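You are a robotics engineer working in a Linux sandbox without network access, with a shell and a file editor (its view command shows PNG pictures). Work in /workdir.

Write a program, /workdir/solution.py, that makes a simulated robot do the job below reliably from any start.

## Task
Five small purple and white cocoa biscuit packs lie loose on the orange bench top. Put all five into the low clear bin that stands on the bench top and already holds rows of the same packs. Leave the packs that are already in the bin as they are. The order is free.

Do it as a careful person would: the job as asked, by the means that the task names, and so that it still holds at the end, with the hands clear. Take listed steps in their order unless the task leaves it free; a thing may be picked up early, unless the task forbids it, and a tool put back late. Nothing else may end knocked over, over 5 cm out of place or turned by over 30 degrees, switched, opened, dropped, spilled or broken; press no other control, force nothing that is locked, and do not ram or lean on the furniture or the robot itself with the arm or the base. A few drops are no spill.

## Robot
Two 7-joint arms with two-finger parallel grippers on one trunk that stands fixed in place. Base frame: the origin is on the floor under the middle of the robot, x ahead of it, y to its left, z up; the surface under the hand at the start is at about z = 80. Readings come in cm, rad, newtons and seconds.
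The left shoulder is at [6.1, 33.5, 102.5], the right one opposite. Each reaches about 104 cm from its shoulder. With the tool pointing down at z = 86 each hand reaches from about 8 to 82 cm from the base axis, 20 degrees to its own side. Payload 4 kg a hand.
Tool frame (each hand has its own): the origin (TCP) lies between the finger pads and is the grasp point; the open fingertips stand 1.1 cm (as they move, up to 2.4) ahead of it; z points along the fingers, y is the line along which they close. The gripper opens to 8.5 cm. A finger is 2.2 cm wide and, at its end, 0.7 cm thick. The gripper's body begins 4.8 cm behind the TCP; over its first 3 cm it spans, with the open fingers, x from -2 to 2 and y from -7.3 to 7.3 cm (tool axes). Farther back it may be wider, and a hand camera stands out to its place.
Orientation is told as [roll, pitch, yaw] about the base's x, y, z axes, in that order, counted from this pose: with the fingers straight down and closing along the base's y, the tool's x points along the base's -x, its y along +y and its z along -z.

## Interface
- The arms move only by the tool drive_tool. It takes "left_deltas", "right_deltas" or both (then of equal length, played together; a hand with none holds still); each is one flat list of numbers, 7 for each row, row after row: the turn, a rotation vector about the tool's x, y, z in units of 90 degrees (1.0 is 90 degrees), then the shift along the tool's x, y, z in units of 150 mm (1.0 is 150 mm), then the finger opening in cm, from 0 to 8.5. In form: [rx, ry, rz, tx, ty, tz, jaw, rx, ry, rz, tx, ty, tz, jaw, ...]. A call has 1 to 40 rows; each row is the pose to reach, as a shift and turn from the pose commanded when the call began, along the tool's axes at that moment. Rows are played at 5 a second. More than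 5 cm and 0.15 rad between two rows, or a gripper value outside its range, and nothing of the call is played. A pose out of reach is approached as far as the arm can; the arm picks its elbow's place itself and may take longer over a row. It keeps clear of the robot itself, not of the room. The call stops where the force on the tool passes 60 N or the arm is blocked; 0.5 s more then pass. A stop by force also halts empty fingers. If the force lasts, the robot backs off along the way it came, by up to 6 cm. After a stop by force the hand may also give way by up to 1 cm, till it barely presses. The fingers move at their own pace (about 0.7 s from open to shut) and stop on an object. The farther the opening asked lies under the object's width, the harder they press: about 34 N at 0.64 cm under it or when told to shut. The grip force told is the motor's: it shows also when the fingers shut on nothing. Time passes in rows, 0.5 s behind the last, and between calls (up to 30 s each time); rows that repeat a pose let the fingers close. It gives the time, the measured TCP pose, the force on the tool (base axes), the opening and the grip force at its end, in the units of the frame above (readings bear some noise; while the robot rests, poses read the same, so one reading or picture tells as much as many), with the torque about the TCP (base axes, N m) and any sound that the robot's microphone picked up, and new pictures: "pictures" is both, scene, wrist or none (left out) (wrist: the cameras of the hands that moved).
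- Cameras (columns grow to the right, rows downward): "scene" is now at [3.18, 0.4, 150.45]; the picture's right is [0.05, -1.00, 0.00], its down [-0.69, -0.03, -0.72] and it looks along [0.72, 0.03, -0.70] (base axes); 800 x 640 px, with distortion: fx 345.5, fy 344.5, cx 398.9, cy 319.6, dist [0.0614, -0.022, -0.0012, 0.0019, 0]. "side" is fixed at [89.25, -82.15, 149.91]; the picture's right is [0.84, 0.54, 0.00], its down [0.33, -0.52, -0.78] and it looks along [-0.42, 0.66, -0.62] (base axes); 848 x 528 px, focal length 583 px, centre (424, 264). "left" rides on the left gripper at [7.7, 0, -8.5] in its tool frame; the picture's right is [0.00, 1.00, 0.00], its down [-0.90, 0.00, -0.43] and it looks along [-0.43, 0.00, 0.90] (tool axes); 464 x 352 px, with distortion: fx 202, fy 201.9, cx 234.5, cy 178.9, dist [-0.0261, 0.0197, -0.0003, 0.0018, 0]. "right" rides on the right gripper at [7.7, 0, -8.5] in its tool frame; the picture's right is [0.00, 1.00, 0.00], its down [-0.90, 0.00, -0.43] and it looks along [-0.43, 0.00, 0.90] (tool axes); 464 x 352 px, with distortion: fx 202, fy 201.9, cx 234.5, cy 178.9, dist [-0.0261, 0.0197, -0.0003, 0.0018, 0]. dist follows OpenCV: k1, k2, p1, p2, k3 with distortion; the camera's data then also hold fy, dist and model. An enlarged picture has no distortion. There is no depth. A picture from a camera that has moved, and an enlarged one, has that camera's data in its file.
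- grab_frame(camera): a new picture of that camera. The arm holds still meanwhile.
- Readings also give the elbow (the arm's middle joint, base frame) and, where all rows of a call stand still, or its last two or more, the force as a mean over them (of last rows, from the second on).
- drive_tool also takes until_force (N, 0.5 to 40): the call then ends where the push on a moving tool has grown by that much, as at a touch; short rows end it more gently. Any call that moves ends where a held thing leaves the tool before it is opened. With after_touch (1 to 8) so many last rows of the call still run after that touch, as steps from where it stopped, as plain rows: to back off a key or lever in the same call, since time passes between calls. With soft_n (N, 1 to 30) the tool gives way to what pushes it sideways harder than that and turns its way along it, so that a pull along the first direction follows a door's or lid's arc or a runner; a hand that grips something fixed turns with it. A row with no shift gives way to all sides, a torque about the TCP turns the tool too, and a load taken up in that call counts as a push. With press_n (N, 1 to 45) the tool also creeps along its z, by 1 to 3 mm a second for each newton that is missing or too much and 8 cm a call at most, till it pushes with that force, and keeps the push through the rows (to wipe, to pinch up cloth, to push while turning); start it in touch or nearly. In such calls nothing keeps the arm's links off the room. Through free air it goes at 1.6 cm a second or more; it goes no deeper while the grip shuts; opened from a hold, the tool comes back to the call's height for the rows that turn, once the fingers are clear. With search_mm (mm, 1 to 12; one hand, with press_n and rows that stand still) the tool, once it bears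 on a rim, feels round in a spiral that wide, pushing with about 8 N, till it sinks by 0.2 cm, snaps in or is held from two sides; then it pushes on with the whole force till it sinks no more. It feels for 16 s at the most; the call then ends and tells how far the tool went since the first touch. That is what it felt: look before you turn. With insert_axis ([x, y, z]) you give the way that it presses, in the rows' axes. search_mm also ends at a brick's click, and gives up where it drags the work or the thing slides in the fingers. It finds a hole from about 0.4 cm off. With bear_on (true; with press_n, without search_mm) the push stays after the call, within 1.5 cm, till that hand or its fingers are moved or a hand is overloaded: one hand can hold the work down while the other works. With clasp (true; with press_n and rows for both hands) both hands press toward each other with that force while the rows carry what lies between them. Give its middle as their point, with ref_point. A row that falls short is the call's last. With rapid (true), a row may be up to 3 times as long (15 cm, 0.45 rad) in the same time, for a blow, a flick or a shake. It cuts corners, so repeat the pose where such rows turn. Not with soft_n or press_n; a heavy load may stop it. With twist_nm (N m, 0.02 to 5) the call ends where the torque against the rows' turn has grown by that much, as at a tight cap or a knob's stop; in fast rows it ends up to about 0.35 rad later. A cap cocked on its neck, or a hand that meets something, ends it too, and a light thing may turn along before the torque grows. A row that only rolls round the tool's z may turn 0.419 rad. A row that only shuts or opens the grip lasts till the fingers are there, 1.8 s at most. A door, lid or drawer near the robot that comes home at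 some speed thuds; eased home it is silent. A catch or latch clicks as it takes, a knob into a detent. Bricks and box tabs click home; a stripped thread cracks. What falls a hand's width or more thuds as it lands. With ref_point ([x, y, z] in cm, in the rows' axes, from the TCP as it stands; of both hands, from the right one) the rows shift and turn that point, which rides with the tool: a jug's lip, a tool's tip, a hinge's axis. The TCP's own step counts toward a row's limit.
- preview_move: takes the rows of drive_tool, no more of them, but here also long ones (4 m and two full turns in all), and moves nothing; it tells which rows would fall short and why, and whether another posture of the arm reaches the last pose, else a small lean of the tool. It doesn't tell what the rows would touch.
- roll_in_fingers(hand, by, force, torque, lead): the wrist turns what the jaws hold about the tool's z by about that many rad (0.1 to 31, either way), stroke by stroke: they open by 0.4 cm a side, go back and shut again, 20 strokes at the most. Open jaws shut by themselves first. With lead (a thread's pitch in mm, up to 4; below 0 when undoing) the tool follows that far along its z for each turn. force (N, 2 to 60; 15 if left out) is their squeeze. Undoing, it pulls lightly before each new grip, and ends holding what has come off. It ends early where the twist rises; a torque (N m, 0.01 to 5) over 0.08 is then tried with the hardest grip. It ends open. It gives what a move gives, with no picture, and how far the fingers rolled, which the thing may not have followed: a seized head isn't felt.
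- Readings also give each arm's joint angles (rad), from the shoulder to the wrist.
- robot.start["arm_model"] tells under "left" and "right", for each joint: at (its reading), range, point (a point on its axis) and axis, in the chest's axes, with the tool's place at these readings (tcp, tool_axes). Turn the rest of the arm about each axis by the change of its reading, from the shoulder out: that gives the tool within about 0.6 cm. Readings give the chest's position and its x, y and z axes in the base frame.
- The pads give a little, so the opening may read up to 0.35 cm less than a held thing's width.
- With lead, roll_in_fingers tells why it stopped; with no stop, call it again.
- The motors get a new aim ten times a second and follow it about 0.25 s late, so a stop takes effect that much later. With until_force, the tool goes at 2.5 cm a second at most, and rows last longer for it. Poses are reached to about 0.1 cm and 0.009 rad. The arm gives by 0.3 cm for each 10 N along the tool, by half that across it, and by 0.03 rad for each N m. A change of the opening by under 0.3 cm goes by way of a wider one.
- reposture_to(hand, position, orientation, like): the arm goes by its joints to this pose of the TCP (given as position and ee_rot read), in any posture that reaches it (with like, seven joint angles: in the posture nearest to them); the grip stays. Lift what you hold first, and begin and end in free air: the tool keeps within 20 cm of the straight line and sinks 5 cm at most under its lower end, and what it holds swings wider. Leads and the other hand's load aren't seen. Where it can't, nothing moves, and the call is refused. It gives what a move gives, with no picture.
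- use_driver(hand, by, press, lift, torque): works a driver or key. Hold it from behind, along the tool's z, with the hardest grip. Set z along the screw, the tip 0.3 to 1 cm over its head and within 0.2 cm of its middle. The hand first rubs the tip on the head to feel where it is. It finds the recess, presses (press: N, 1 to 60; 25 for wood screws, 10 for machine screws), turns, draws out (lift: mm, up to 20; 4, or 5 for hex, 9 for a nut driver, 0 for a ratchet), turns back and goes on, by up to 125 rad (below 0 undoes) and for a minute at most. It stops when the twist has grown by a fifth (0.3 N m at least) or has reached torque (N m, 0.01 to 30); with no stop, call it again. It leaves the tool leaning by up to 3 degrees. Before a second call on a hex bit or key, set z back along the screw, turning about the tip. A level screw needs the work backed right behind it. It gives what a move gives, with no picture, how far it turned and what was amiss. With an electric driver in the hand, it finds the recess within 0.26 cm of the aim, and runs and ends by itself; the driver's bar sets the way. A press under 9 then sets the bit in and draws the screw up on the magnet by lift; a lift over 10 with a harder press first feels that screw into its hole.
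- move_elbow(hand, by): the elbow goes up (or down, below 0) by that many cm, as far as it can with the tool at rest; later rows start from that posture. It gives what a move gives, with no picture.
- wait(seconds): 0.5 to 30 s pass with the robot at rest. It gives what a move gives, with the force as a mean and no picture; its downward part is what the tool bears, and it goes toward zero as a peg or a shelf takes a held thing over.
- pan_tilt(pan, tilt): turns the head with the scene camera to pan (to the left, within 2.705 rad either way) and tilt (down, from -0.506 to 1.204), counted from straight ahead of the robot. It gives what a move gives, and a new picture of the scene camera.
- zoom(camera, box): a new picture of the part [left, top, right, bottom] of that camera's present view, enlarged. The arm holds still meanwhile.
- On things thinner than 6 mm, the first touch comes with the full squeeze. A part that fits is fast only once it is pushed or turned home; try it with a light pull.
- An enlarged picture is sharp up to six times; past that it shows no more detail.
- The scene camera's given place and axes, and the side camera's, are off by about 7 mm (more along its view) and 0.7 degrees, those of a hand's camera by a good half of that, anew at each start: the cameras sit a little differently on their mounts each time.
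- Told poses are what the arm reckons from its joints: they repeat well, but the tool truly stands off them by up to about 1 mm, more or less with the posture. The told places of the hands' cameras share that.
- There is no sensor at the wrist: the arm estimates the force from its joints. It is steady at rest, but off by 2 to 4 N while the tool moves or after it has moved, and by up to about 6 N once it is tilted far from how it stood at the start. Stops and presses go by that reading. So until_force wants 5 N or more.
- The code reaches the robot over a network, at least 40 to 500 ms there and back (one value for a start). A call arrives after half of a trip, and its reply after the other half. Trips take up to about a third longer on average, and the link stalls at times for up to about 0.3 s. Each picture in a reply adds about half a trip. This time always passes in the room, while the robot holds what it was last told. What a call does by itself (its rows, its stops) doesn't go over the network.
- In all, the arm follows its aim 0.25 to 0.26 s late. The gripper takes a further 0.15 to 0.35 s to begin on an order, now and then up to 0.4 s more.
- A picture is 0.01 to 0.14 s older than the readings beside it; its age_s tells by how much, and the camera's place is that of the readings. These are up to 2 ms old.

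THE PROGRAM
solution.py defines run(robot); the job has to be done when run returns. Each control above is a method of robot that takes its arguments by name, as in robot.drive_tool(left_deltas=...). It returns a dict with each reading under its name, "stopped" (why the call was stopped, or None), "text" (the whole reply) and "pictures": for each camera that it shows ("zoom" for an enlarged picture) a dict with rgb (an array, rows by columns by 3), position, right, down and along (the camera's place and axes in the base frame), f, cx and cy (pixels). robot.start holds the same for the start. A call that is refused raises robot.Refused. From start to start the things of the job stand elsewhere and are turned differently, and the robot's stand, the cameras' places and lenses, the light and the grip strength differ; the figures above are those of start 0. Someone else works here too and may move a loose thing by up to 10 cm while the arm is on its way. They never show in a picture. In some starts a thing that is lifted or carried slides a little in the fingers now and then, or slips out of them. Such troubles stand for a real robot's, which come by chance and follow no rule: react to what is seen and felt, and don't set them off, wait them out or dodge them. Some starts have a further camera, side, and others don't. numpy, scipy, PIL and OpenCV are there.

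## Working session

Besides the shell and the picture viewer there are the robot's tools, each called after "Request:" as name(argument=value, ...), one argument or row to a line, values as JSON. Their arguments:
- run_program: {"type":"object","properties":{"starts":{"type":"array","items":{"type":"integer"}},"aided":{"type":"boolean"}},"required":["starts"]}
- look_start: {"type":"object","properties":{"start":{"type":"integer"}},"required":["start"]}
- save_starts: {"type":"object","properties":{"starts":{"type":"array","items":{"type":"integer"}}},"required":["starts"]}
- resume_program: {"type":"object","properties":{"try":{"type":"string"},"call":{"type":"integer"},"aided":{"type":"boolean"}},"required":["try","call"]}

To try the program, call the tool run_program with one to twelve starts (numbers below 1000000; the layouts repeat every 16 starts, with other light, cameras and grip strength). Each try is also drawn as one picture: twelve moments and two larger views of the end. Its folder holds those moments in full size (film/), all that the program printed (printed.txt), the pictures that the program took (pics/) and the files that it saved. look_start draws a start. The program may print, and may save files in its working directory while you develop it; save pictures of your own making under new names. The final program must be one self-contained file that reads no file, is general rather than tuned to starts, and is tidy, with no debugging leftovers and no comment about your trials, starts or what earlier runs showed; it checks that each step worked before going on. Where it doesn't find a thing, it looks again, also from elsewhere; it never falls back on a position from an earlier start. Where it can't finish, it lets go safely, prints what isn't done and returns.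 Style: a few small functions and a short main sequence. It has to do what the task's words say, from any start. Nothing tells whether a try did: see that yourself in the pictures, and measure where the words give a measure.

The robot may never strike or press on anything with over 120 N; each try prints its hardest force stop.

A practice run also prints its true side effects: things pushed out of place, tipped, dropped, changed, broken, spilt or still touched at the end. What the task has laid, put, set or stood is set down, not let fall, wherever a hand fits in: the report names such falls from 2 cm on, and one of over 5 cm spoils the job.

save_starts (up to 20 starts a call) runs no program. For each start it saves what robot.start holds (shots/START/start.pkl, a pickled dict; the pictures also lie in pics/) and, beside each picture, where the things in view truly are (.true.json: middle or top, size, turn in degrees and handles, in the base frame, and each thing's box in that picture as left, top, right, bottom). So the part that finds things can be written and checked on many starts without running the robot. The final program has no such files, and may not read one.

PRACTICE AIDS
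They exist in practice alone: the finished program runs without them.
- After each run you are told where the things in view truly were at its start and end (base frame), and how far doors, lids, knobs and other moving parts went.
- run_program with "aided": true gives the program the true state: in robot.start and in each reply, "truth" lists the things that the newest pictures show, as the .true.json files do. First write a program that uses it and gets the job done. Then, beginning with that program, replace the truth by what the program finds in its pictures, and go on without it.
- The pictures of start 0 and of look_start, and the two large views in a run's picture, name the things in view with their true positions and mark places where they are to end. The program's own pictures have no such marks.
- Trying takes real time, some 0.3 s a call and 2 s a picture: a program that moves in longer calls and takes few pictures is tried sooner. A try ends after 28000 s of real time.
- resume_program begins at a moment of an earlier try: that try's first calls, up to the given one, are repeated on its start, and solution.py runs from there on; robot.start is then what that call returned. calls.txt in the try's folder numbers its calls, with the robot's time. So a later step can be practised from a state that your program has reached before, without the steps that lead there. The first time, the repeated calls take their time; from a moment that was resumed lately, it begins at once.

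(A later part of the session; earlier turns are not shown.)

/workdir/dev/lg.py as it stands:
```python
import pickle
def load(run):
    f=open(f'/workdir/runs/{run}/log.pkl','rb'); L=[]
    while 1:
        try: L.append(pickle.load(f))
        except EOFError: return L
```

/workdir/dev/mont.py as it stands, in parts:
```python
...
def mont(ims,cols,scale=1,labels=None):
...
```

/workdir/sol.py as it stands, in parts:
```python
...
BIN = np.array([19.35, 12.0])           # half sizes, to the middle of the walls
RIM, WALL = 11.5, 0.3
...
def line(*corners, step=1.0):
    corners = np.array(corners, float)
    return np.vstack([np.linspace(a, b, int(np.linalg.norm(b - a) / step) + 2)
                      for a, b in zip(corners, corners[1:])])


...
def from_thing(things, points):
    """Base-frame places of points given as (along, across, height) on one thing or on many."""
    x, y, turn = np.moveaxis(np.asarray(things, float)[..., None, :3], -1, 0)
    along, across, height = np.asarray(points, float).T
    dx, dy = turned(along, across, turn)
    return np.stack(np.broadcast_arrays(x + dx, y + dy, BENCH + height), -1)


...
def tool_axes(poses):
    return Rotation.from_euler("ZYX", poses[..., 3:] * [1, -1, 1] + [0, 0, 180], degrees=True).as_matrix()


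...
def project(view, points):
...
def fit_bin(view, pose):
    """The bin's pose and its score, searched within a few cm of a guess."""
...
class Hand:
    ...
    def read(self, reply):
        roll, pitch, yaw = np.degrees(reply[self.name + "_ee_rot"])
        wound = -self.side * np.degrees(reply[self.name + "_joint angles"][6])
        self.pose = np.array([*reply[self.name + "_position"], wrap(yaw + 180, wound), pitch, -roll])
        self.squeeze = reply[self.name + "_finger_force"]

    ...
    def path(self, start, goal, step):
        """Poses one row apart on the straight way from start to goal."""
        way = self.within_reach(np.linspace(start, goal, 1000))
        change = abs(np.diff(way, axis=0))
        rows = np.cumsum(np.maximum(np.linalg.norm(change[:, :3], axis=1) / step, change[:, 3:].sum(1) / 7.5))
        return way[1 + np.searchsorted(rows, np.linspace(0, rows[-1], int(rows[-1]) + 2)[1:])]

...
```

Request:
run_program(
  starts=[1,2,3,6,10,9],
  aided=true,
)

```text
start 1: the program ran to its end; ended at 204 s after 108 calls; force stops 0; side effects: none; picture: runs/009_start1/film.png
truly, at the start (base frame, cm): cocoa biscuit pack middle [70.1, -42.0, 81.0], turned -94.0 degrees; biscuit bin middle [70.1, -6.5, 85.7], turned 89.0 degrees; cocoa biscuit pack middle [75.0, 15.0, 81.0], turned -90.0 degrees; cocoa biscuit pack middle [66.0, 25.0, 81.0], turned -90.0 degrees; cocoa biscuit pack middle [50.0, 30.0, 81.0], turned 115.0 degrees; cocoa biscuit pack middle [77.6, -54.1, 81.0], turned -98.0 degrees
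truly, at the end (base frame, cm): cocoa biscuit pack middle [61.6, -13.8, 81.5]; biscuit bin middle [70.1, -6.5, 85.7], turned 89.0 degrees; cocoa biscuit pack middle [54.9, -3.3, 81.4]; cocoa biscuit pack middle [62.3, -6.2, 81.5]; cocoa biscuit pack middle [54.9, -9.7, 81.4]; cocoa biscuit pack middle [62.1, 0.5, 81.4]
truly, parts that move: left bench drawer slides from 0 (shut) to 380 (open) mm: 0 at the start, 0 to 0 on the way, 0 at the end; scan key slides from 0 (shut) to 2 (open) mm: -0 at the start, -0 to -0 on the way, -0 at the end; right bench drawer slides from 0 (shut) to 380 (open) mm: 0 at the start, 0 to 0 on the way, 0 at the end
8 zoom {'camera': 'scene', 'box': [296, 199, 577, 390]}
bin [  71.17   -5.5  -181.  ] 0.417
release [61.0, -13.0, 83.5, 73.7, -10.0, -14.0] lying [ 8.9  7.  75.   1.4] [[ 61.3 -13.4  81.4]]
  #79 grab_frame {'camera': 'right'}
  151.5 right [61.0, -13.0, 93.4, 73.9, -9.8, -13.9] 3.0 1.2 [-1.6, -0.3, 3.2] None
  156.5 right [61.0, -13.0, 83.5, 73.9, -9.8, -13.9] 3.0 0.5 [-1.2, 0.3, 2.9] None
  #82 grab_frame {'camera': 'right'}
  158.5 right [61.0, -13.0, 83.6, 73.9, -9.7, -13.9] 6.4 0.0 [-1.0, 0.5, 2.6] None
  160.5 right [60.9, -13.0, 97.1, 73.4, -10.1, -14.1] 6.4 0.0 [0.5, 0.3, -0.2] None
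  #85 grab_frame {'camera': 'right'}
shows 0.68
  166.0 right [79.0, -53.2, 97.0, -7.9, 13.9, -0.7] 7.39 0.0 [-1.1, -1.0, -1.1] None
  #87 grab_frame {'camera': 'right'}
seen [[77.71, -54.41, 172.0, 0.56]]
grasp 0.7 [77.5, -54.4, 82.6, -8.0, 10.0, 0.0] 7.4
  169.5 right [77.4, -54.4, 86.6, -7.9, 9.9, -0.1] 7.39 0.1 [-0.3, 1.4, 1.1] None
  #89 grab_frame {'camera': 'right'}
seen [[77.71, -54.41, 172.0, 0.68]]
  173.5 right [77.5, -54.4, 82.6, -7.9, 9.9, -0.1] 7.39 0.0 [-0.9, -0.7, 1.4] None
  #91 grab_frame {'camera': 'right'}
seen [[77.71, -54.41, 172.0, 0.65]]
  176.6 right [77.5, -54.4, 82.7, -7.9, 9.9, -0.1] 2.83 1.3 [-0.3, -0.2, 1.4] None
  178.8 right [77.4, -54.4, 96.8, -8.0, 12.0, -0.1] 2.79 1.0 [-0.9, 0.6, 0.0] None
  #94 grab_frame {'camera': 'right'}
  184.7 right [61.4, 0.2, 97.2, 103.7, 10.0, -14.2] 2.79 1.0 [-1.7, 0.4, 1.1] None
  #96 zoom {'camera': 'scene', 'box': [296, 199, 577, 390]}
bin [  71.24   -5.43 -180.8 ] 0.431
release [61.2, 0.2, 83.5, 103.7, 10.0, -14.0] lying [  8.9  -7.  102.6   1.4] [[61.6  0.6 81.4]]
  #97 grab_frame {'camera': 'right'}
  187.1 right [61.2, 0.3, 93.5, 103.6, 10.3, -14.1] 2.79 1.0 [-1.7, 1.7, 0.9] None
  192.1 right [61.2, 0.2, 83.5, 103.6, 9.8, -13.9] 2.79 1.5 [-0.2, 2.9, 1.6] None
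  #100 grab_frame {'camera': 'right'}
  194.1 right [61.2, 0.2, 83.6, 103.6, 9.8, -14.0] 6.4 0.1 [-0.3, 2.0, 0.9] None
  196.1 right [61.3, 0.3, 97.0, 103.5, 9.7, -14.0] 6.4 0.1 [-1.3, 1.5, -1.0] None
  #103 grab_frame {'camera': 'right'}
shows 0.6
  201.3 right [30.2, -55.2, 110.1, 0.0, 0.0, -0.0] 6.4 0.0 [-0.4, 0.8, -0.3] None
  #105 zoom {'camera': 'scene', 'box': [0, 188, 364, 470]}
  #106 zoom {'camera': 'scene', 'box': [167, 190, 631, 467]}
  #107 zoom {'camera': 'scene', 'box': [433, 187, 800, 470]}
  #108 zoom {'camera': 'scene', 'box': [296, 199, 577, 390]}
bin [  71.24   -5.43 -180.8 ] 0.469
loose []
5 of 5 packs were laid in the bin.

start 2: the program ran to its end; ended at 211 s after 121 calls; force stops 0; side effects: none; picture: runs/009_start2/film.png
truly, at the start (base frame, cm): cocoa biscuit pack middle [77.7, -24.0, 81.0], turned -18.0 degrees; biscuit bin middle [56.4, 3.7, 85.7], turned 176.0 degrees; cocoa biscuit pack middle [75.0, 20.0, 81.0], turned -90.0 degrees; cocoa biscuit pack middle [66.0, 30.0, 81.0], turned -90.0 degrees; cocoa biscuit pack middle [69.5, 40.6, 81.0], turned 97.0 degrees; cocoa biscuit pack middle [77.2, -41.4, 81.0], turned -89.0 degrees; cocoa biscuit pack middle [49.9, 20.9, 82.7], turned 86.0 degrees; cocoa biscuit pack middle [49.6, 18.3, 82.7], turned 86.0 degrees; cocoa biscuit pack middle [49.5, 15.6, 82.7], turned 86.0 degrees; cocoa biscuit pack middle [49.3, 12.9, 82.7], turned 86.0 degrees; cocoa biscuit pack middle [49.0, 10.2, 82.6], turned 86.0 degrees; cocoa biscuit pack middle [48.9, 7.3, 82.3], turned 86.0 degrees; cocoa biscuit pack middle [57.4, 17.7, 82.7], turned 86.0 degrees; cocoa biscuit pack middle [57.7, 20.3, 82.7], turned 86.0 degrees; cocoa biscuit pack middle [57.2, 15.0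, 82.7], turned 86.0 degrees; cocoa biscuit pack middle [57.1, 12.4, 82.7], turned 86.0 degrees
truly, at the end (base frame, cm): cocoa biscuit pack middle [48.5, -4.3, 81.4]; biscuit bin middle [56.4, 3.7, 85.7], turned 176.0 degrees; cocoa biscuit pack middle [52.0, -11.3, 81.4]; cocoa biscuit pack middle [58.5, -12.0, 81.4]; cocoa biscuit pack middle [56.1, -4.2, 81.6]; cocoa biscuit pack middle [63.0, -5.3, 81.5]
truly, parts that move: left bench drawer slides from 0 (shut) to 380 (open) mm: 0 at the start, 0 to 0 on the way, 0 at the end; scan key slides from 0 (shut) to 2 (open) mm: -0 at the start, -0 to -0 on the way, -0 at the end; right bench drawer slides from 0 (shut) to 380 (open) mm: 0 at the start, 0 to 0 on the way, 0 at the end
, 432]}
bin [ 56.11   3.31 -93.6 ] 0.487
release [62.1, -5.8, 83.6, -19.1, 15.0, 14.0] lying [ 8.9  7.  76.2  1.4] [[62.7 -5.5 81.4]]
  #91 grab_frame {'camera': 'right'}
  167.1 right [62.1, -5.9, 97.0, -18.8, 15.0, 14.0] 1.73 2.8 [0.0, 0.4, 0.4] None
  168.3 right [62.1, -5.8, 93.6, -19.3, 15.0, 14.0] 1.73 2.7 [0.4, 0.8, 1.3] None
  173.1 right [62.2, -5.8, 83.6, -19.2, 14.9, 14.0] 1.73 2.1 [0.2, 0.9, 2.7] None
  #95 grab_frame {'camera': 'right'}
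  174.9 right [62.2, -5.8, 83.6, -19.2, 14.9, 14.1] 6.44 0.1 [0.1, 1.1, 2.3] None
  176.7 right [62.0, -5.8, 97.0, -19.3, 15.3, 14.1] 6.44 0.0 [1.1, 0.8, 0.5] None
  #98 grab_frame {'camera': 'right'}
shows 0.6
  181.0 right [78.4, -24.9, 97.0, 72.1, 11.7, -4.2] 7.43 0.1 [0.0, 1.3, 1.2] None
  #100 grab_frame {'camera': 'right'}
seen [[77.55, -23.95, 72.0, 0.58]]
grasp 0.5 [77.5, -24.1, 82.6, 72.0, 5.0, 0.0] 7.4
  183.7 right [77.5, -24.0, 86.5, 72.1, 5.2, -0.8] 7.43 0.1 [0.2, 1.9, 1.0] None
  #102 grab_frame {'camera': 'right'}
seen [[77.55, -23.85, 72.0, 0.55]]
  186.9 right [77.5, -24.1, 82.5, 72.0, 4.9, 0.2] 7.43 0.0 [0.6, 1.3, -0.4] None
  #104 grab_frame {'camera': 'right'}
seen [[77.55, -23.85, 72.0, 0.61]]
  189.3 right [77.5, -24.1, 82.7, 72.0, 4.9, 0.1] 3.04 1.3 [0.7, 1.3, 0.5] None
  191.2 right [77.6, -24.1, 96.9, 72.0, 7.2, -5.2] 3.04 1.1 [1.4, 1.1, 2.3] None
  #107 grab_frame {'camera': 'right'}
  195.1 right [48.9, -4.9, 97.0, 11.0, -4.9, 14.1] 3.04 0.9 [1.4, 0.3, 0.9] None
  #109 zoom {'camera': 'scene', 'box': [247, 250, 509, 432]}
bin [ 56.11   3.31 -93.6 ] 0.442
release [49.0, -4.9, 83.5, 10.9, -5.0, 14.0] lying [  8.9  -7.  106.2   1.4] [[48.7 -4.5 81.4]]
  #110 grab_frame {'camera': 'right'}
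  196.8 right [49.1, -4.9, 93.5, 10.7, -5.1, 14.2] 3.04 1.1 [1.4, 1.2, 0.9] None
  201.6 right [49.0, -5.0, 83.6, 11.2, -5.2, 13.8] 3.04 1.5 [0.8, 1.8, -0.3] None
  #113 grab_frame {'camera': 'right'}
  202.9 right [49.0, -5.0, 83.6, 11.2, -5.2, 13.8] 6.44 0.0 [0.7, 1.8, -0.3] None
  204.8 right [48.9, -5.0, 97.0, 10.7, -4.6, 14.1] 6.44 0.0 [0.8, 2.0, 0.0] None
  #116 grab_frame {'camera': 'right'}
shows 0.8
  208.9 right [30.0, -55.0, 110.1, -0.2, -0.1, -0.1] 6.44 0.1 [0.8, 0.7, 0.7] None
  #118 zoom {'camera': 'scene', 'box': [0, 213, 371, 441]}
  #119 zoom {'camera': 'scene', 'box': [212, 215, 586, 439]}
  #120 zoom {'camera': 'scene', 'box': [426, 212, 800, 442]}
  #121 zoom {'camera': 'scene', 'box': [247, 250, 509, 432]}
bin [ 56.11   3.31 -93.6 ] 0.489
loose []
5 of 5 packs were laid in the bin.

start 3: the program ran to its end; ended at 193 s after 110 calls; force stops 0; side effects: none; picture: runs/009_start3/film.png
truly, at the start (base frame, cm): cocoa biscuit pack middle [73.8, -48.0, 81.0], turned -179.0 degrees; biscuit bin middle [57.0, 1.4, 85.7], turned -86.0 degrees; cocoa biscuit pack middle [75.0, 20.0, 81.0], turned -90.0 degrees; cocoa biscuit pack middle [66.0, 30.0, 81.0], turned -90.0 degrees; cocoa biscuit pack middle [52.1, 21.2, 81.0], turned -53.0 degrees; cocoa biscuit pack middle [67.2, -29.6, 81.0], turned -46.0 degrees; cocoa biscuit pack middle [39.9, 8.1, 82.7], turned -176.0 degrees; cocoa biscuit pack middle [42.5, 8.3, 82.7], turned -176.0 degrees; cocoa biscuit pack middle [45.2, 8.4, 82.7], turned -176.0 degrees; cocoa biscuit pack middle [47.8, 8.7, 82.7], turned -176.0 degrees; cocoa biscuit pack middle [40.3, 0.4, 82.7], turned -176.0 degrees; cocoa biscuit pack middle [43.0, 0.5, 82.7], turned -176.0 degrees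; cocoa biscuit pack middle [50.6, 8.8, 82.6], turned -176.0 degrees; cocoa biscuit pack middle [45.6, 0.7, 82.7], turned -176.0 degrees; cocoa biscuit pack middle [48.3, 0.9, 82.7], turned -176.0 degrees; cocoa biscuit pack middle [53.5, 8.9, 82.3], turned -176.0 degrees
truly, at the end (base frame, cm): cocoa biscuit pack middle [72.3, -0.7, 81.4]; biscuit bin middle [57.0, 1.4, 85.7], turned -86.0 degrees; cocoa biscuit pack middle [64.8, 9.3, 81.4]; cocoa biscuit pack middle [64.4, 1.9, 81.5]; cocoa biscuit pack middle [65.5, -5.7, 81.6]; cocoa biscuit pack middle [71.1, 5.7, 81.4]
truly, parts that move: right bench drawer slides from 0 (shut) to 380 (open) mm: 0 at the start, 0 to 0 on the way, 0 at the end; scan key slides from 0 (shut) to 2 (open) mm: -0 at the start, -0 to -0 on the way, -0 at the end; left bench drawer slides from 0 (shut) to 380 (open) mm: 0 at the start, 0 to 0 on the way, 0 at the end
4.5, 97.0, -71.7, 20.3, -13.5] 2.36 1.9 [-1.0, 1.1, -0.8] None
  #80 zoom {'camera': 'scene', 'box': [250, 242, 533, 439]}
bin [56.86  1.39  3.5 ] 0.393
release [66.1, -4.4, 83.9, -71.5, 20.0, -14.0] lying [  8.9  -7.  -75.    1.4] [[65.9 -5.1 81.4]]
  #81 grab_frame {'camera': 'left'}
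  147.1 left [66.1, -4.4, 93.8, -71.5, 19.7, -14.0] 2.36 1.0 [-0.6, 1.2, 0.4] None
  151.9 left [66.1, -4.4, 83.9, -71.5, 20.2, -14.1] 2.36 1.0 [0.4, 0.6, 1.7] None
  #84 grab_frame {'camera': 'left'}
  153.5 left [66.1, -4.4, 83.9, -71.5, 20.1, -14.1] 6.36 0.1 [0.2, 0.7, 1.4] None
  155.4 left [66.1, -4.5, 97.0, -71.5, 20.2, -13.7] 6.36 0.0 [-0.4, 0.1, 0.4] None
  #87 grab_frame {'camera': 'left'}
shows 0.88
  158.3 left [74.6, 20.2, 97.2, -89.9, 15.0, 1.3] 8.25 0.0 [0.1, -0.3, 0.5] None
  #89 grab_frame {'camera': 'left'}
seen [[74.95, 19.92, 0.0, 0.67]]
grasp 7.0 [75.0, 20.3, 82.6, -90.0, 15.0, 0.0] 8.2
  160.7 left [75.0, 20.3, 92.5, -90.0, 15.0, -0.3] 8.25 0.1 [0.9, -0.2, 0.2] None
  #91 grab_frame {'camera': 'left'}
seen [[74.95, 19.92, 0.0, 0.7]]
  166.7 left [74.9, 20.2, 82.6, -90.1, 15.0, 0.2] 8.25 0.0 [0.6, 0.8, 1.0] None
  #93 grab_frame {'camera': 'left'}
seen [[74.95, 19.92, 0.0, 0.64]]
  170.2 left [75.0, 20.2, 82.6, -90.1, 15.0, 0.3] 3.72 1.9 [0.9, 1.4, 2.4] None
  172.0 left [75.0, 20.3, 97.0, -89.8, 14.9, 1.5] 3.67 1.2 [0.6, 1.1, -1.0] None
  #96 grab_frame {'camera': 'left'}
  175.2 left [65.4, 8.3, 97.0, -56.7, -9.2, 3.2] 3.67 1.4 [0.8, 2.5, -0.2] None
  #98 zoom {'camera': 'scene', 'box': [250, 242, 533, 439]}
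bin [56.86  1.39  3.5 ] 0.407
release [65.4, 8.3, 83.8, -56.5, -15.0, 0.0] lying [ 8.9  7.  30.   1.4] [[65.   8.8 81.4]]
  #99 grab_frame {'camera': 'left'}
  177.7 left [65.4, 8.3, 93.8, -56.6, -11.1, 2.1] 3.67 1.0 [1.3, 0.8, 1.3] None
  182.6 left [65.4, 8.3, 83.8, -56.4, -14.9, -0.0] 3.67 1.0 [0.0, 1.2, 0.5] None
  #102 grab_frame {'camera': 'left'}
  184.2 left [65.4, 8.3, 83.8, -56.4, -14.8, -0.0] 7.21 0.1 [-0.3, 0.9, 0.0] None
  186.0 left [65.4, 8.2, 97.0, -56.3, -9.5, 3.4] 7.21 0.1 [0.8, 0.7, -1.3] None
  #105 grab_frame {'camera': 'left'}
shows 0.72
  191.2 left [30.2, 55.1, 110.0, -0.2, -0.2, 0.2] 7.21 0.0 [0.2, 1.0, -0.4] None
  #107 zoom {'camera': 'scene', 'box': [0, 203, 369, 449]}
  #108 zoom {'camera': 'scene', 'box': [197, 205, 602, 448]}
  #109 zoom {'camera': 'scene', 'box': [429, 202, 800, 451]}
  #110 zoom {'camera': 'scene', 'box': [250, 242, 533, 439]}
bin [56.86  1.39  3.5 ] 0.414
loose []
5 of 5 packs were laid in the bin.

start 6: the program ran to its end; ended at 233 s after 109 calls; force stops 0; side effects: none; picture: runs/009_start6/film.png
truly, at the start (base frame, cm): cocoa biscuit pack middle [70.8, -34.6, 81.0], turned 127.0 degrees; biscuit bin middle [73.4, -13.6, 85.7], turned -87.0 degrees; cocoa biscuit pack middle [75.0, 15.0, 81.0], turned -90.0 degrees; cocoa biscuit pack middle [66.0, 25.0, 81.0], turned -90.0 degrees; cocoa biscuit pack middle [56.3, 36.4, 81.0], turned 81.0 degrees; cocoa biscuit pack middle [75.4, -46.2, 81.0], turned 165.0 degrees; cocoa biscuit pack middle [57.1, -22.2, 82.7], turned -177.0 degrees; cocoa biscuit pack middle [56.7, -14.4, 82.7], turned -177.0 degrees; cocoa biscuit pack middle [59.7, -22.1, 82.7], turned -177.0 degrees; cocoa biscuit pack middle [59.4, -14.3, 82.7], turned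 -177.0 degrees; cocoa biscuit pack middle [62.4, -21.9, 82.7], turned -177.0 degrees; cocoa biscuit pack middle [56.3, -6.7, 82.7], turned -177.0 degrees; cocoa biscuit pack middle [62.0, -14.2, 82.7], turned -177.0 degrees; cocoa biscuit pack middle [59.0, -6.6, 82.7], turned -177.0 degrees; cocoa biscuit pack middle [65.1, -21.8, 82.7], turned -177.0 degrees; cocoa biscuit pack middle [64.7, -14.0, 82.7], turned -177.0 degrees
truly, at the end (base frame, cm): cocoa biscuit pack middle [81.7, -5.6, 81.5]; biscuit bin middle [73.4, -13.6, 85.7], turned -87.0 degrees; cocoa biscuit pack middle [81.3, -12.9, 81.4]; cocoa biscuit pack middle [88.3, -9.0, 81.4]; cocoa biscuit pack middle [88.5, -16.3, 81.5]; cocoa biscuit pack middle [82.5, -20.4, 81.5]
truly, parts that move: left bench drawer slides from 0 (shut) to 380 (open) mm: 0 at the start, 0 to 0 on the way, 0 at the end; scan key slides from 0 (shut) to 2 (open) mm: -0 at the start, -0 to -0 on the way, -0 at the end; right bench drawer slides from 0 (shut) to 380 (open) mm: 0 at the start, 0 to 0 on the way, 0 at the end
  2.1 ] 0.232
release [81.3, -6.6, 84.2, 32.9, 30.0, 14.0] lying [ 8.9  7.  34.8  1.4] [[81.7 -5.8 81.4]]
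  #79 grab_frame {'camera': 'right'}
  172.4 right [81.3, -6.6, 94.2, 32.8, 29.8, 14.2] 2.99 0.5 [-0.3, 1.0, 1.8] None
  178.4 right [81.3, -6.5, 84.2, 33.0, 30.2, 13.9] 2.99 0.8 [0.3, -0.3, 0.7] None
  #82 grab_frame {'camera': 'right'}
  180.8 right [81.3, -6.5, 84.2, 33.0, 30.2, 13.9] 6.41 0.0 [0.7, -0.2, 0.9] None
  183.2 right [81.3, -6.6, 97.0, 33.0, 29.9, 13.9] 6.41 0.1 [1.4, 0.2, 0.0] None
  #85 grab_frame {'camera': 'right'}
shows 0.72
  187.8 right [73.6, -46.6, 96.9, 72.0, 20.3, 0.1] 7.39 0.1 [-0.1, 0.7, -0.1] None
  #87 grab_frame {'camera': 'right'}
seen [[75.24, -46.44, 76.0, 0.69]]
grasp 0.6 [75.1, -46.9, 82.7, 76.0, 20.0, 0.0] 7.4
  191.6 right [75.1, -46.9, 86.8, 75.8, 19.9, -0.0] 7.39 0.1 [0.2, 0.4, 0.6] None
  #89 grab_frame {'camera': 'right'}
seen [[75.24, -46.44, 76.0, 0.58]]
  196.0 right [75.2, -46.9, 82.6, 76.2, 19.9, -0.1] 7.39 0.0 [-0.4, 1.5, 1.6] None
  #91 grab_frame {'camera': 'right'}
seen [[75.24, -46.44, 76.0, 0.54]]
  199.8 right [75.2, -46.9, 82.7, 76.3, 19.9, -0.1] 2.99 1.0 [0.0, 0.8, 2.1] None
  202.2 right [75.2, -46.9, 97.0, 76.0, 19.7, -3.8] 2.99 0.8 [0.3, 0.3, 0.1] None
  #94 grab_frame {'camera': 'right'}
  207.7 right [82.0, -19.0, 97.0, -27.3, 32.7, -10.9] 2.99 0.9 [0.8, -1.0, -0.2] None
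  #96 zoom {'camera': 'scene', 'box': [345, 213, 574, 367]}
bin [ 72.47 -13.73   2.3 ] 0.186
release [81.9, -19.0, 84.2, -27.1, 30.0, -14.0] lying [  8.9  -7.  -34.8   1.4] [[ 82.4 -19.7  81.4]]
  #97 grab_frame {'camera': 'right'}
  210.8 right [82.0, -19.0, 94.1, -27.1, 32.0, -12.0] 2.99 1.0 [1.9, 0.3, 2.3] None
  216.1 right [81.9, -18.9, 84.1, -27.2, 29.8, -13.8] 2.99 0.4 [1.1, -0.2, 2.1] None
  #100 grab_frame {'camera': 'right'}
  218.3 right [81.9, -18.9, 84.2, -27.2, 29.8, -13.8] 2.23 1.7 [0.0, -0.2, 2.2] None
  220.4 right [81.9, -18.9, 84.2, -27.2, 29.8, -13.8] 6.41 0.1 [0.5, -0.6, 1.6] None
  223.3 right [81.9, -19.0, 97.1, -27.2, 32.4, -10.9] 6.41 0.0 [1.0, 1.5, 0.6] None
  #104 grab_frame {'camera': 'right'}
shows 0.76
  229.0 right [30.0, -55.0, 109.9, -0.1, 0.3, -0.1] 6.41 0.0 [0.4, 0.2, 0.2] None
  #106 zoom {'camera': 'scene', 'box': [0, 209, 370, 444]}
  #107 zoom {'camera': 'scene', 'box': [206, 210, 592, 442]}
  #108 zoom {'camera': 'scene', 'box': [427, 208, 800, 444]}
  #109 zoom {'camera': 'scene', 'box': [345, 213, 574, 367]}
bin [ 72.47 -13.73   2.3 ] 0.229
loose []
5 of 5 packs were laid in the bin.

start 10: the program ran to its end; ended at 208 s after 120 calls; force stops 0; side effects: none; picture: runs/009_start10/film.png
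truly, at the start (base frame, cm): cocoa biscuit pack middle [65.3, -26.1, 81.0], turned -99.0 degrees; biscuit bin middle [68.2, -6.0, 85.7], turned -84.0 degrees; cocoa biscuit pack middle [70.0, 20.0, 81.0], turned -90.0 degrees; cocoa biscuit pack middle [61.0, 30.0, 81.0], turned -90.0 degrees; cocoa biscuit pack middle [74.0, 33.3, 81.0], turned -104.0 degrees; cocoa biscuit pack middle [68.6, -36.3, 81.0], turned -87.0 degrees; cocoa biscuit pack middle [50.8, 0.1, 82.7], turned -174.0 degrees; cocoa biscuit pack middle [52.3, -15.4, 82.7], turned -175.0 degrees; cocoa biscuit pack middle [51.6, -7.6, 82.7], turned -174.0 degrees; cocoa biscuit pack middle [53.5, 0.3, 82.7], turned -174.0 degrees; cocoa biscuit pack middle [55.0, -15.2, 82.7], turned -175.0 degrees; cocoa biscuit pack middle [56.1, 0.6, 82.7], turned -174.0 degrees; cocoa biscuit pack middle [54.2, -7.4, 82.7], turned -174.0 degrees; cocoa biscuit pack middle [58.8, 0.9, 82.7], turned -174.0 degrees; cocoa biscuit pack middle [57.6, -14.8, 82.7], turned -175.0 degrees; cocoa biscuit pack middle [56.9, -7.2, 82.7], turned -174.0 degrees
truly, at the end (base frame, cm): cocoa biscuit pack middle [75.4, -12.3, 81.7]; biscuit bin middle [68.2, -6.0, 85.7], turned -84.0 degrees; cocoa biscuit pack middle [80.0, -1.1, 81.4]; cocoa biscuit pack middle [73.6, -5.6, 81.8]; cocoa biscuit pack middle [80.5, -7.1, 81.4]; cocoa biscuit pack middle [73.9, 2.1, 81.5]
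truly, parts that move: left bench drawer slides from 0 (shut) to 380 (open) mm: 0 at the start, 0 to 0 on the way, 0 at the end; right bench drawer slides from 0 (shut) to 380 (open) mm: 0 at the start, 0 to 0 on the way, 0 at the end; scan key slides from 0 (shut) to 2 (open) mm: -0 at the start, -0 to -0 on the way, -0 at the end
.9] None
  #90 zoom {'camera': 'scene', 'box': [307, 228, 552, 397]}
bin [67.53 -5.46  5.8 ] 0.329
release [73.5, 0.7, 84.3, 65.8, 35.0, 14.0] lying [ 8.9  7.  63.8  1.4] [[73.5  1.7 81.4]]
  #91 grab_frame {'camera': 'right'}
  157.2 right [73.5, 0.7, 94.3, 65.8, 35.1, 14.2] 2.81 0.8 [0.7, 2.0, 2.8] None
  162.1 right [73.5, 0.7, 84.2, 65.6, 35.2, 13.6] 2.81 0.6 [2.7, 3.7, 2.1] None
  #94 grab_frame {'camera': 'right'}
  163.7 right [73.5, 0.6, 84.3, 65.6, 35.2, 13.6] 6.4 0.1 [1.9, 3.5, 1.5] None
  165.5 right [73.6, 0.7, 96.9, 65.9, 34.9, 14.1] 6.4 0.1 [0.4, 3.3, -0.5] None
  #97 grab_frame {'camera': 'right'}
shows 0.76
  171.0 right [65.1, -26.0, 97.1, -17.9, -18.5, 0.7] 7.4 0.2 [1.5, -0.8, -0.1] None
  #99 grab_frame {'camera': 'right'}
seen [[65.07, -26.14, 172.0, 0.62]]
grasp 2.9 [65.4, -26.2, 82.7, -18.0, -15.0, 0.0] 7.4
  173.0 right [65.4, -26.3, 92.6, -18.2, -15.1, -0.1] 7.4 0.1 [0.1, 0.6, 1.9] None
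  #101 grab_frame {'camera': 'right'}
seen [[65.07, -26.14, 172.0, 0.64]]
  178.6 right [65.5, -26.2, 82.6, -17.9, -14.8, -0.1] 7.4 0.1 [0.6, 0.9, 0.7] None
  #103 grab_frame {'camera': 'right'}
seen [[65.07, -26.14, 172.0, 0.42]]
  181.0 right [65.5, -26.2, 82.8, -17.9, -14.7, -0.0] 2.81 1.6 [0.9, 1.8, 0.9] None
  182.8 right [65.3, -26.3, 96.9, -17.9, -14.9, -0.1] 2.81 0.9 [3.4, 2.3, 1.4] None
  #106 grab_frame {'camera': 'right'}
  190.1 right [74.4, -11.4, 97.1, 155.8, -29.9, 13.8] 2.81 0.5 [0.8, -1.7, -1.7] None
  #108 zoom {'camera': 'scene', 'box': [307, 228, 552, 397]}
bin [67.46 -5.46  5.8 ] 0.247
release [74.3, -11.4, 83.6, 155.8, -30.0, 14.0] lying [  8.9  -7.  -23.7   1.4] [[ 74.9 -12.2  81.4]]
  #109 grab_frame {'camera': 'right'}
  191.8 right [74.3, -11.4, 93.5, 155.8, -29.9, 13.8] 2.81 1.4 [1.4, 0.3, 0.2] None
  196.6 right [74.4, -11.4, 83.6, 155.5, -30.0, 14.3] 2.81 1.8 [0.3, 0.2, -2.2] None
  #112 grab_frame {'camera': 'right'}
  198.2 right [74.4, -11.4, 83.6, 155.5, -30.0, 14.3] 6.4 0.0 [-0.1, -0.1, -2.2] None
  200.0 right [74.3, -11.5, 97.0, 156.0, -29.9, 13.8] 6.4 0.1 [0.3, 1.1, -0.9] None
  #115 grab_frame {'camera': 'right'}
shows 0.8
  206.4 right [29.9, -55.0, 110.1, -0.2, 0.3, -0.2] 6.4 0.0 [0.6, 2.9, 0.3] None
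  #117 zoom {'camera': 'scene', 'box': [0, 209, 370, 443]}
  #118 zoom {'camera': 'scene', 'box': [207, 211, 592, 442]}
  #119 zoom {'camera': 'scene', 'box': [427, 209, 800, 445]}
  #120 zoom {'camera': 'scene', 'box': [307, 228, 552, 397]}
bin [67.53 -5.39  5.8 ] 0.326
loose []
5 of 5 packs were laid in the bin.

start 9: the program ran to its end; ended at 219 s after 111 calls; force stops 0; side effects: none; picture: runs/009_start9/film.png
truly, at the start (base frame, cm): cocoa biscuit pack middle [58.4, -47.0, 81.0], turned 56.0 degrees; biscuit bin middle [70.7, -9.6, 85.7], turned 101.0 degrees; cocoa biscuit pack middle [80.0, 20.0, 81.0], turned -90.0 degrees; cocoa biscuit pack middle [71.0, 30.0, 81.0], turned -90.0 degrees; cocoa biscuit pack middle [52.4, 23.7, 81.0], turned 42.0 degrees; cocoa biscuit pack middle [84.8, -44.9, 81.0], turned 104.0 degrees
truly, at the end (base frame, cm): cocoa biscuit pack middle [63.4, -18.3, 81.5]; biscuit bin middle [70.7, -9.6, 85.7], turned 101.0 degrees; cocoa biscuit pack middle [55.2, -9.5, 81.5]; cocoa biscuit pack middle [63.0, -11.0, 81.5]; cocoa biscuit pack middle [56.4, -16.0, 81.4]; cocoa biscuit pack middle [60.9, -4.3, 81.4]
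truly, parts that move: left bench drawer slides from 0 (shut) to 380 (open) mm: 0 at the start, 0 to 0 on the way, 0 at the end; right bench drawer slides from 0 (shut) to 380 (open) mm: 0 at the start, 0 to 0 on the way, 0 at the end; scan key slides from 0 (shut) to 2 (open) mm: -0 at the start, -0 to -0 on the way, -0 at the end
2.3 right [62.8, -17.8, 93.5, 85.4, -9.9, -14.2] 2.96 0.7 [0.7, -1.1, 0.7] None
  167.4 right [62.8, -17.6, 83.5, 85.4, -9.9, -14.2] 2.96 0.8 [-0.9, -1.6, 0.5] None
  #83 grab_frame {'camera': 'right'}
  169.7 right [62.8, -17.6, 83.5, 85.5, -9.9, -13.7] 6.44 0.1 [-0.5, -1.3, -0.1] None
  171.8 right [62.7, -17.7, 97.0, 85.9, -9.8, -14.2] 6.44 0.0 [-1.6, -0.5, -0.5] None
  #86 grab_frame {'camera': 'right'}
shows 0.84
  176.9 right [82.1, -42.8, 97.0, 15.9, 16.9, -1.3] 7.45 0.1 [-1.7, -0.2, 0.2] None
  #88 grab_frame {'camera': 'right'}
seen [[85.03, -44.82, 16.0, 0.61]]
grasp 1.3 [84.6, -44.9, 82.7, 16.0, 20.0, 0.0] 7.4
  179.8 right [84.6, -45.0, 97.0, 15.9, 22.1, -1.0] 7.45 0.0 [-1.1, -2.5, 0.1] None
  #90 grab_frame {'camera': 'right'}
seen [[85.03, -44.67, 12.0, 0.54]]
grasp 1.3 [84.6, -44.8, 82.7, 12.0, 20.0, 0.0] 7.4
  183.4 right [84.7, -44.7, 86.8, 12.0, 20.4, -0.0] 7.45 0.0 [0.4, -1.0, 0.2] None
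  #92 grab_frame {'camera': 'right'}
seen [[84.93, -44.67, 12.0, 0.57]]
  187.7 right [84.6, -44.7, 82.6, 11.9, 19.8, 0.2] 7.45 0.0 [-1.5, -2.2, -0.8] None
  #94 grab_frame {'camera': 'right'}
seen [[84.83, -44.67, 16.0, 0.58]]
  190.7 right [84.6, -44.8, 82.7, 11.9, 19.9, 0.1] 3.04 1.0 [-1.7, -1.6, 0.4] None
  192.9 right [84.6, -44.7, 96.9, 12.2, 21.8, -0.9] 3.04 1.2 [0.0, -0.9, -1.8] None
  #97 grab_frame {'camera': 'right'}
  198.2 right [60.5, -4.9, 97.0, 115.6, 19.7, -13.9] 3.04 1.0 [-1.3, -1.6, 0.8] None
  #99 zoom {'camera': 'scene', 'box': [325, 215, 564, 377]}
bin [  69.3    -8.09 -169.4 ] 0.206
release [60.4, -4.8, 83.6, 115.6, 20.0, -14.0] lying [  8.9  -7.  -79.7   1.4] [[60.7 -4.2 81.4]]
  #100 grab_frame {'camera': 'right'}
  200.9 right [60.4, -4.8, 93.6, 115.6, 20.4, -14.1] 3.04 0.5 [-1.8, -1.4, 0.0] None
  206.0 right [60.4, -4.8, 83.6, 115.5, 19.9, -13.8] 3.04 0.7 [-1.2, -2.5, 1.8] None
  #103 grab_frame {'camera': 'right'}
  208.0 right [60.4, -4.8, 83.6, 115.5, 19.9, -13.8] 6.44 0.1 [-1.4, -1.9, 1.3] None
  210.1 right [60.3, -4.8, 97.0, 115.5, 19.8, -13.8] 6.44 0.1 [-0.4, -1.8, -1.2] None
  #106 grab_frame {'camera': 'right'}
shows 0.8
  215.7 right [30.1, -55.2, 109.7, -0.0, 0.2, 0.3] 6.44 0.0 [-0.8, -1.0, 0.0] None
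  #108 zoom {'camera': 'scene', 'box': [0, 206, 369, 447]}
  #109 zoom {'camera': 'scene', 'box': [201, 208, 596, 444]}
  #110 zoom {'camera': 'scene', 'box': [428, 205, 800, 447]}
  #111 zoom {'camera': 'scene', 'box': [325, 215, 564, 377]}
bin [  69.3    -8.09 -169.4 ] 0.225
loose []
5 of 5 packs were laid in the bin.
```

```bash
cd /workdir; for r in runs/009_*; do echo == $r; grep -B7 -A1 'Looking\|lost' $r/printed.txt | cut -c1-150; grep '^bin' $r/printed.txt | awk '{printf "%s ", $NF}'; grep '^bin' $r/printed.txt | sed -n 2p;  grep '^loose' $r/printed.txt | head -n -1; done
```

```text
== runs/009_start1
0.526 0.301 0.529 0.504 0.486 0.417 0.431 0.469 bin [  70.37   -6.63 -181.3 ] 0.301
loose [[50.94, 31.32, 24.0, 0.57], [67.28, 26.38, 0.0, 0.62], [76.4, 16.12, 0.0, 0.62], [71.46, -41.2, 176.0, 0.71], [79.06, -53.36, 172.0, 0.64]]
== runs/009_start10
  26.3 left [59.7, 30.5, 96.8, -0.0, 20.1, -0.3] 7.44 0.2 [0.6, -1.6, 0.5] None
  #14 grab_frame {'camera': 'left'}
seen [[60.81, 30.26, 0.0, 0.57], [69.66, 20.51, 0.0, 0.65]]
grasp 0.0 [60.4, 30.3, 82.7, 0.0, 20.0, 0.0] 7.4
  29.3 left [60.4, 30.2, 86.8, -0.1, 20.1, -0.1] 7.44 0.1 [1.1, -0.6, 0.6] None
  #16 grab_frame {'camera': 'left'}
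seen [[58.91, 25.36, 0.0, 0.45], [69.81, 20.26, 0.0, 0.42]]
Looking again: the pack has moved
  32.0 left [60.4, 30.3, 97.0, -0.0, 20.1, -0.1] 7.44 0.0 [1.9, 0.8, -0.5] None
0.345 0.139 0.34 0.324 0.332 0.326 0.329 0.247 0.326 bin [65.33 -6.13  5.8 ] 0.139
loose [[60.06, 30.56, 0.0, 0.63], [69.18, 20.68, 0.0, 0.59], [72.98, 33.6, 164.0, 0.65], [64.62, -25.84, 172.0, 0.52], [68.04, -35.72, 0.0, 0.53]]
loose [[57.4, 23.72, 176.0, 0.49], [69.18, 20.68, 0.0, 0.59], [72.98, 33.6, 164.0, 0.65], [64.62, -25.84, 172.0, 0.52], [68.04, -35.72, 0.0, 0.53]]
== runs/009_start2
  26.7 left [69.1, 40.7, 96.9, 7.9, -0.1, -0.3] 7.43 0.1 [0.5, 0.3, 0.8] None
  #14 grab_frame {'camera': 'left'}
seen [[66.03, 30.02, 0.0, 0.5], [69.48, 40.67, 8.0, 0.58]]
grasp 0.0 [69.5, 40.7, 82.5, 8.0, 0.0, 0.0] 7.4
  29.8 left [69.6, 40.7, 86.6, 7.9, 0.2, 0.3] 7.43 0.1 [-0.8, -0.5, 0.5] None
  #16 grab_frame {'camera': 'left'}
seen [[64.38, 42.47, 8.0, 0.5]]
Looking again: the pack has moved
  33.1 left [69.4, 40.7, 96.8, 8.4, 0.2, -0.2] 7.43 0.0 [-0.9, -0.9, -0.1] None
0.526 0.33 0.529 0.378 0.326 0.379 0.487 0.442 0.489 bin [ 56.31   3.84 -94.1 ] 0.33
loose [[65.76, 29.8, 0.0, 0.65], [69.18, 40.82, 8.0, 0.59], [74.88, 19.92, 0.0, 0.46], [78.3, -24.7, 72.0, 0.58], [77.92, -42.34, 0.0, 0.65]]
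loose [[60.82, 43.48, 8.0, 0.64], [65.76, 29.8, 0.0, 0.65], [74.88, 19.92, 0.0, 0.47], [78.3, -24.7, 72.0, 0.58], [77.92, -42.34, 0.0, 0.65]]
== runs/009_start3
0.427 0.319 0.416 0.414 0.399 0.393 0.407 0.414 bin [56.59  1.32  3.5 ] 0.319
loose [[52.08, 21.06, 40.0, 0.37], [65.76, 29.8, 0.0, 0.62], [74.5, 19.92, 0.0, 0.55], [67.28, -29.64, 44.0, 0.59], [73.74, -48.04, 92.0, 0.71]]
== runs/009_start6
0.206 0.237 0.202 0.2 0.214 0.232 0.186 0.229 bin [ 73.14 -13.2    2.9 ] 0.237
loose [[55.88, 35.5, 172.0, 0.63], [65.38, 24.1, 176.0, 0.56], [74.12, 14.22, 0.0, 0.58], [69.56, -34.58, 36.0, 0.61], [73.74, -46.14, 72.0, 0.75]]
== runs/009_start9
0.281 0.22 0.246 0.252 0.209 0.202 0.206 0.225 bin [  70.7    -9.49 -169.4 ] 0.22
loose [[51.32, 24.1, 132.0, 0.37], [69.56, 30.56, 176.0, 0.5], [77.92, 20.68, 176.0, 0.49], [57.02, -45.0, 144.0, 0.62], [82.48, -42.72, 16.0, 0.66]]
```

```bash
cd /workdir && cat > dev/views.py <<'E'
import sys,re,glob; sys.path[:0]=['/workdir','/workdir/dev']
import numpy as np, cv2, sol
from sol import *
from lg import load; from mont import mont
def views(run):
    """(call number, kind, view, tool pose, reply) of every picture in a run"""
    L=load(run); txt=open(f'/workdir/runs/{run}/printed.txt').read()
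    off={n:np.array(eval(o)) for n,o in re.findall(r'offset (\w+) (\[.*\])',txt)}
    for i,(k,kw,r) in enumerate(L):
        if k=='zoom': yield i,'zoom',r['pictures']['zoom'],None,r
        elif k=='grab_frame' and kw['camera'] in off:
            n=kw['camera']; h=Hand.__new__(Hand); h.name=n; h.side=1 if n=='left' else -1; h.read(r); v=r['pictures'][n]
            yield i,n,dict(v,position=v['position']+tool_axes(h.pose)@off[n]),h.pose,r
def truebin(run):
    b=[t for t in load(run)[0][2]['truth'] if t['name']=='biscuit bin'][0]; return np.array([*b['centre'][:2],b['yaw']+90])
def drawbin(im,v,b,col):
    c=BIN*[(-1,1),(1,1),(1,-1),(-1,-1),(-1,1)]
    for z in (WALL,RIM):
        for p in project(v,from_thing(b,line(*[(*q,z) for q in c],step=1.5))): cv2.circle(im,(int(p[0]),int(p[1])),1,col,-1)
    return im
def bgr(v): return v['rgb'][...,::-1].copy()
E
python3 - <<'E'
import sys; sys.path.insert(0,'/workdir/dev')
from views import *
ims=[]
for n in (1,2,3,6,9,10):
    run=f'009_start{n}'; b=truebin(run)
    i,k,v,p,r=[x for x in views(run) if x[3] is not None and abs(x[3][2]-112)<1 and x[0]>5][0]
    f,s=fit_bin(v,b); print(n,b,f-b,s)
    ims.append(bgr(v))
cv2.imwrite('v/a.png',mont(ims,3,1.2))
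E
```

```text
Traceback (most recent call last):
  File "<stdin>", line 6, in <module>
  File "/workdir/dev/views.py", line 12, in views
    n=kw['camera']; h=Hand.__new__(Hand); h.name=n; h.side=1 if n=='left' else -1; h.read(r); v=r['pictures'][n]
                                                                                   ~~~~~~^^^
  File "/workdir/sol.py", line 375, in read
    roll, pitch, yaw = np.degrees(reply[self.name + "_ee_rot"])
                                  ~~~~~^^^^^^^^^^^^^^^^^^^^^^^
KeyError: 'left_ee_rot'
```

View /workdir/v/a.png

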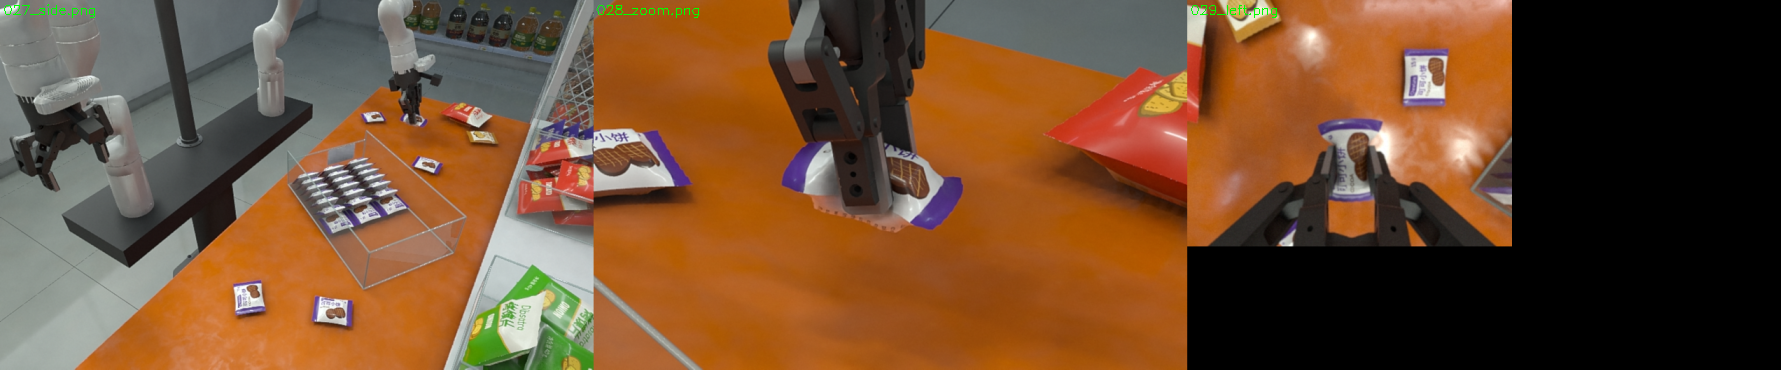

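```bash
cd /workdir && sed -i "s/        if k=='zoom': yield/        if 'left_ee_rot' in r: last=r\n        if k=='zoom': yield/; s/h.read(r); v=/h.read(last); v=/" dev/views.py && rm v/a.png; python3 - <<'E'
import sys; sys.path.insert(0,'/workdir/dev')
from views import *
ims=[]
for n in (1,2,3,6,9,10):
    run=f'009_start{n}'; b=truebin(run)
    i,k,v,p,r=[x for x in views(run) if x[3] is not None and abs(x[3][2]-112)<1 and x[0]>5][0]
    f,s=fit_bin(v,b); print(n,b,f-b,s)
    ims.append(bgr(v))
cv2.imwrite('v/a.png',mont(ims,3,1.2))
E
```

```text
bin [ 70.37  -6.63 178.7 ] 0.301
1 [ 70.1  -6.5 179. ] [ 0.27 -0.13 -0.3 ] 0.30083132
bin [ 56.27   3.9  265.8 ] 0.332
2 [ 56.4   3.7 266. ] [-0.13  0.2  -0.2 ] 0.33220765
bin [56.6   1.33  3.4 ] 0.318
3 [57.   1.4  4. ] [-0.4  -0.07 -0.6 ] 0.31827244
bin [ 73.13 -13.2    3.  ] 0.238
6 [ 73.4 -13.6   3. ] [-0.27  0.4   0.  ] 0.23777606
bin [ 70.7   -9.53 190.7 ] 0.221
9 [ 70.7  -9.6 191. ] [ 0.    0.07 -0.3 ] 0.22121957
bin [65.26 -6.14  5.8 ] 0.139
10 [68.2 -6.   6. ] [-2.94 -0.14 -0.2 ] 0.13882932
```

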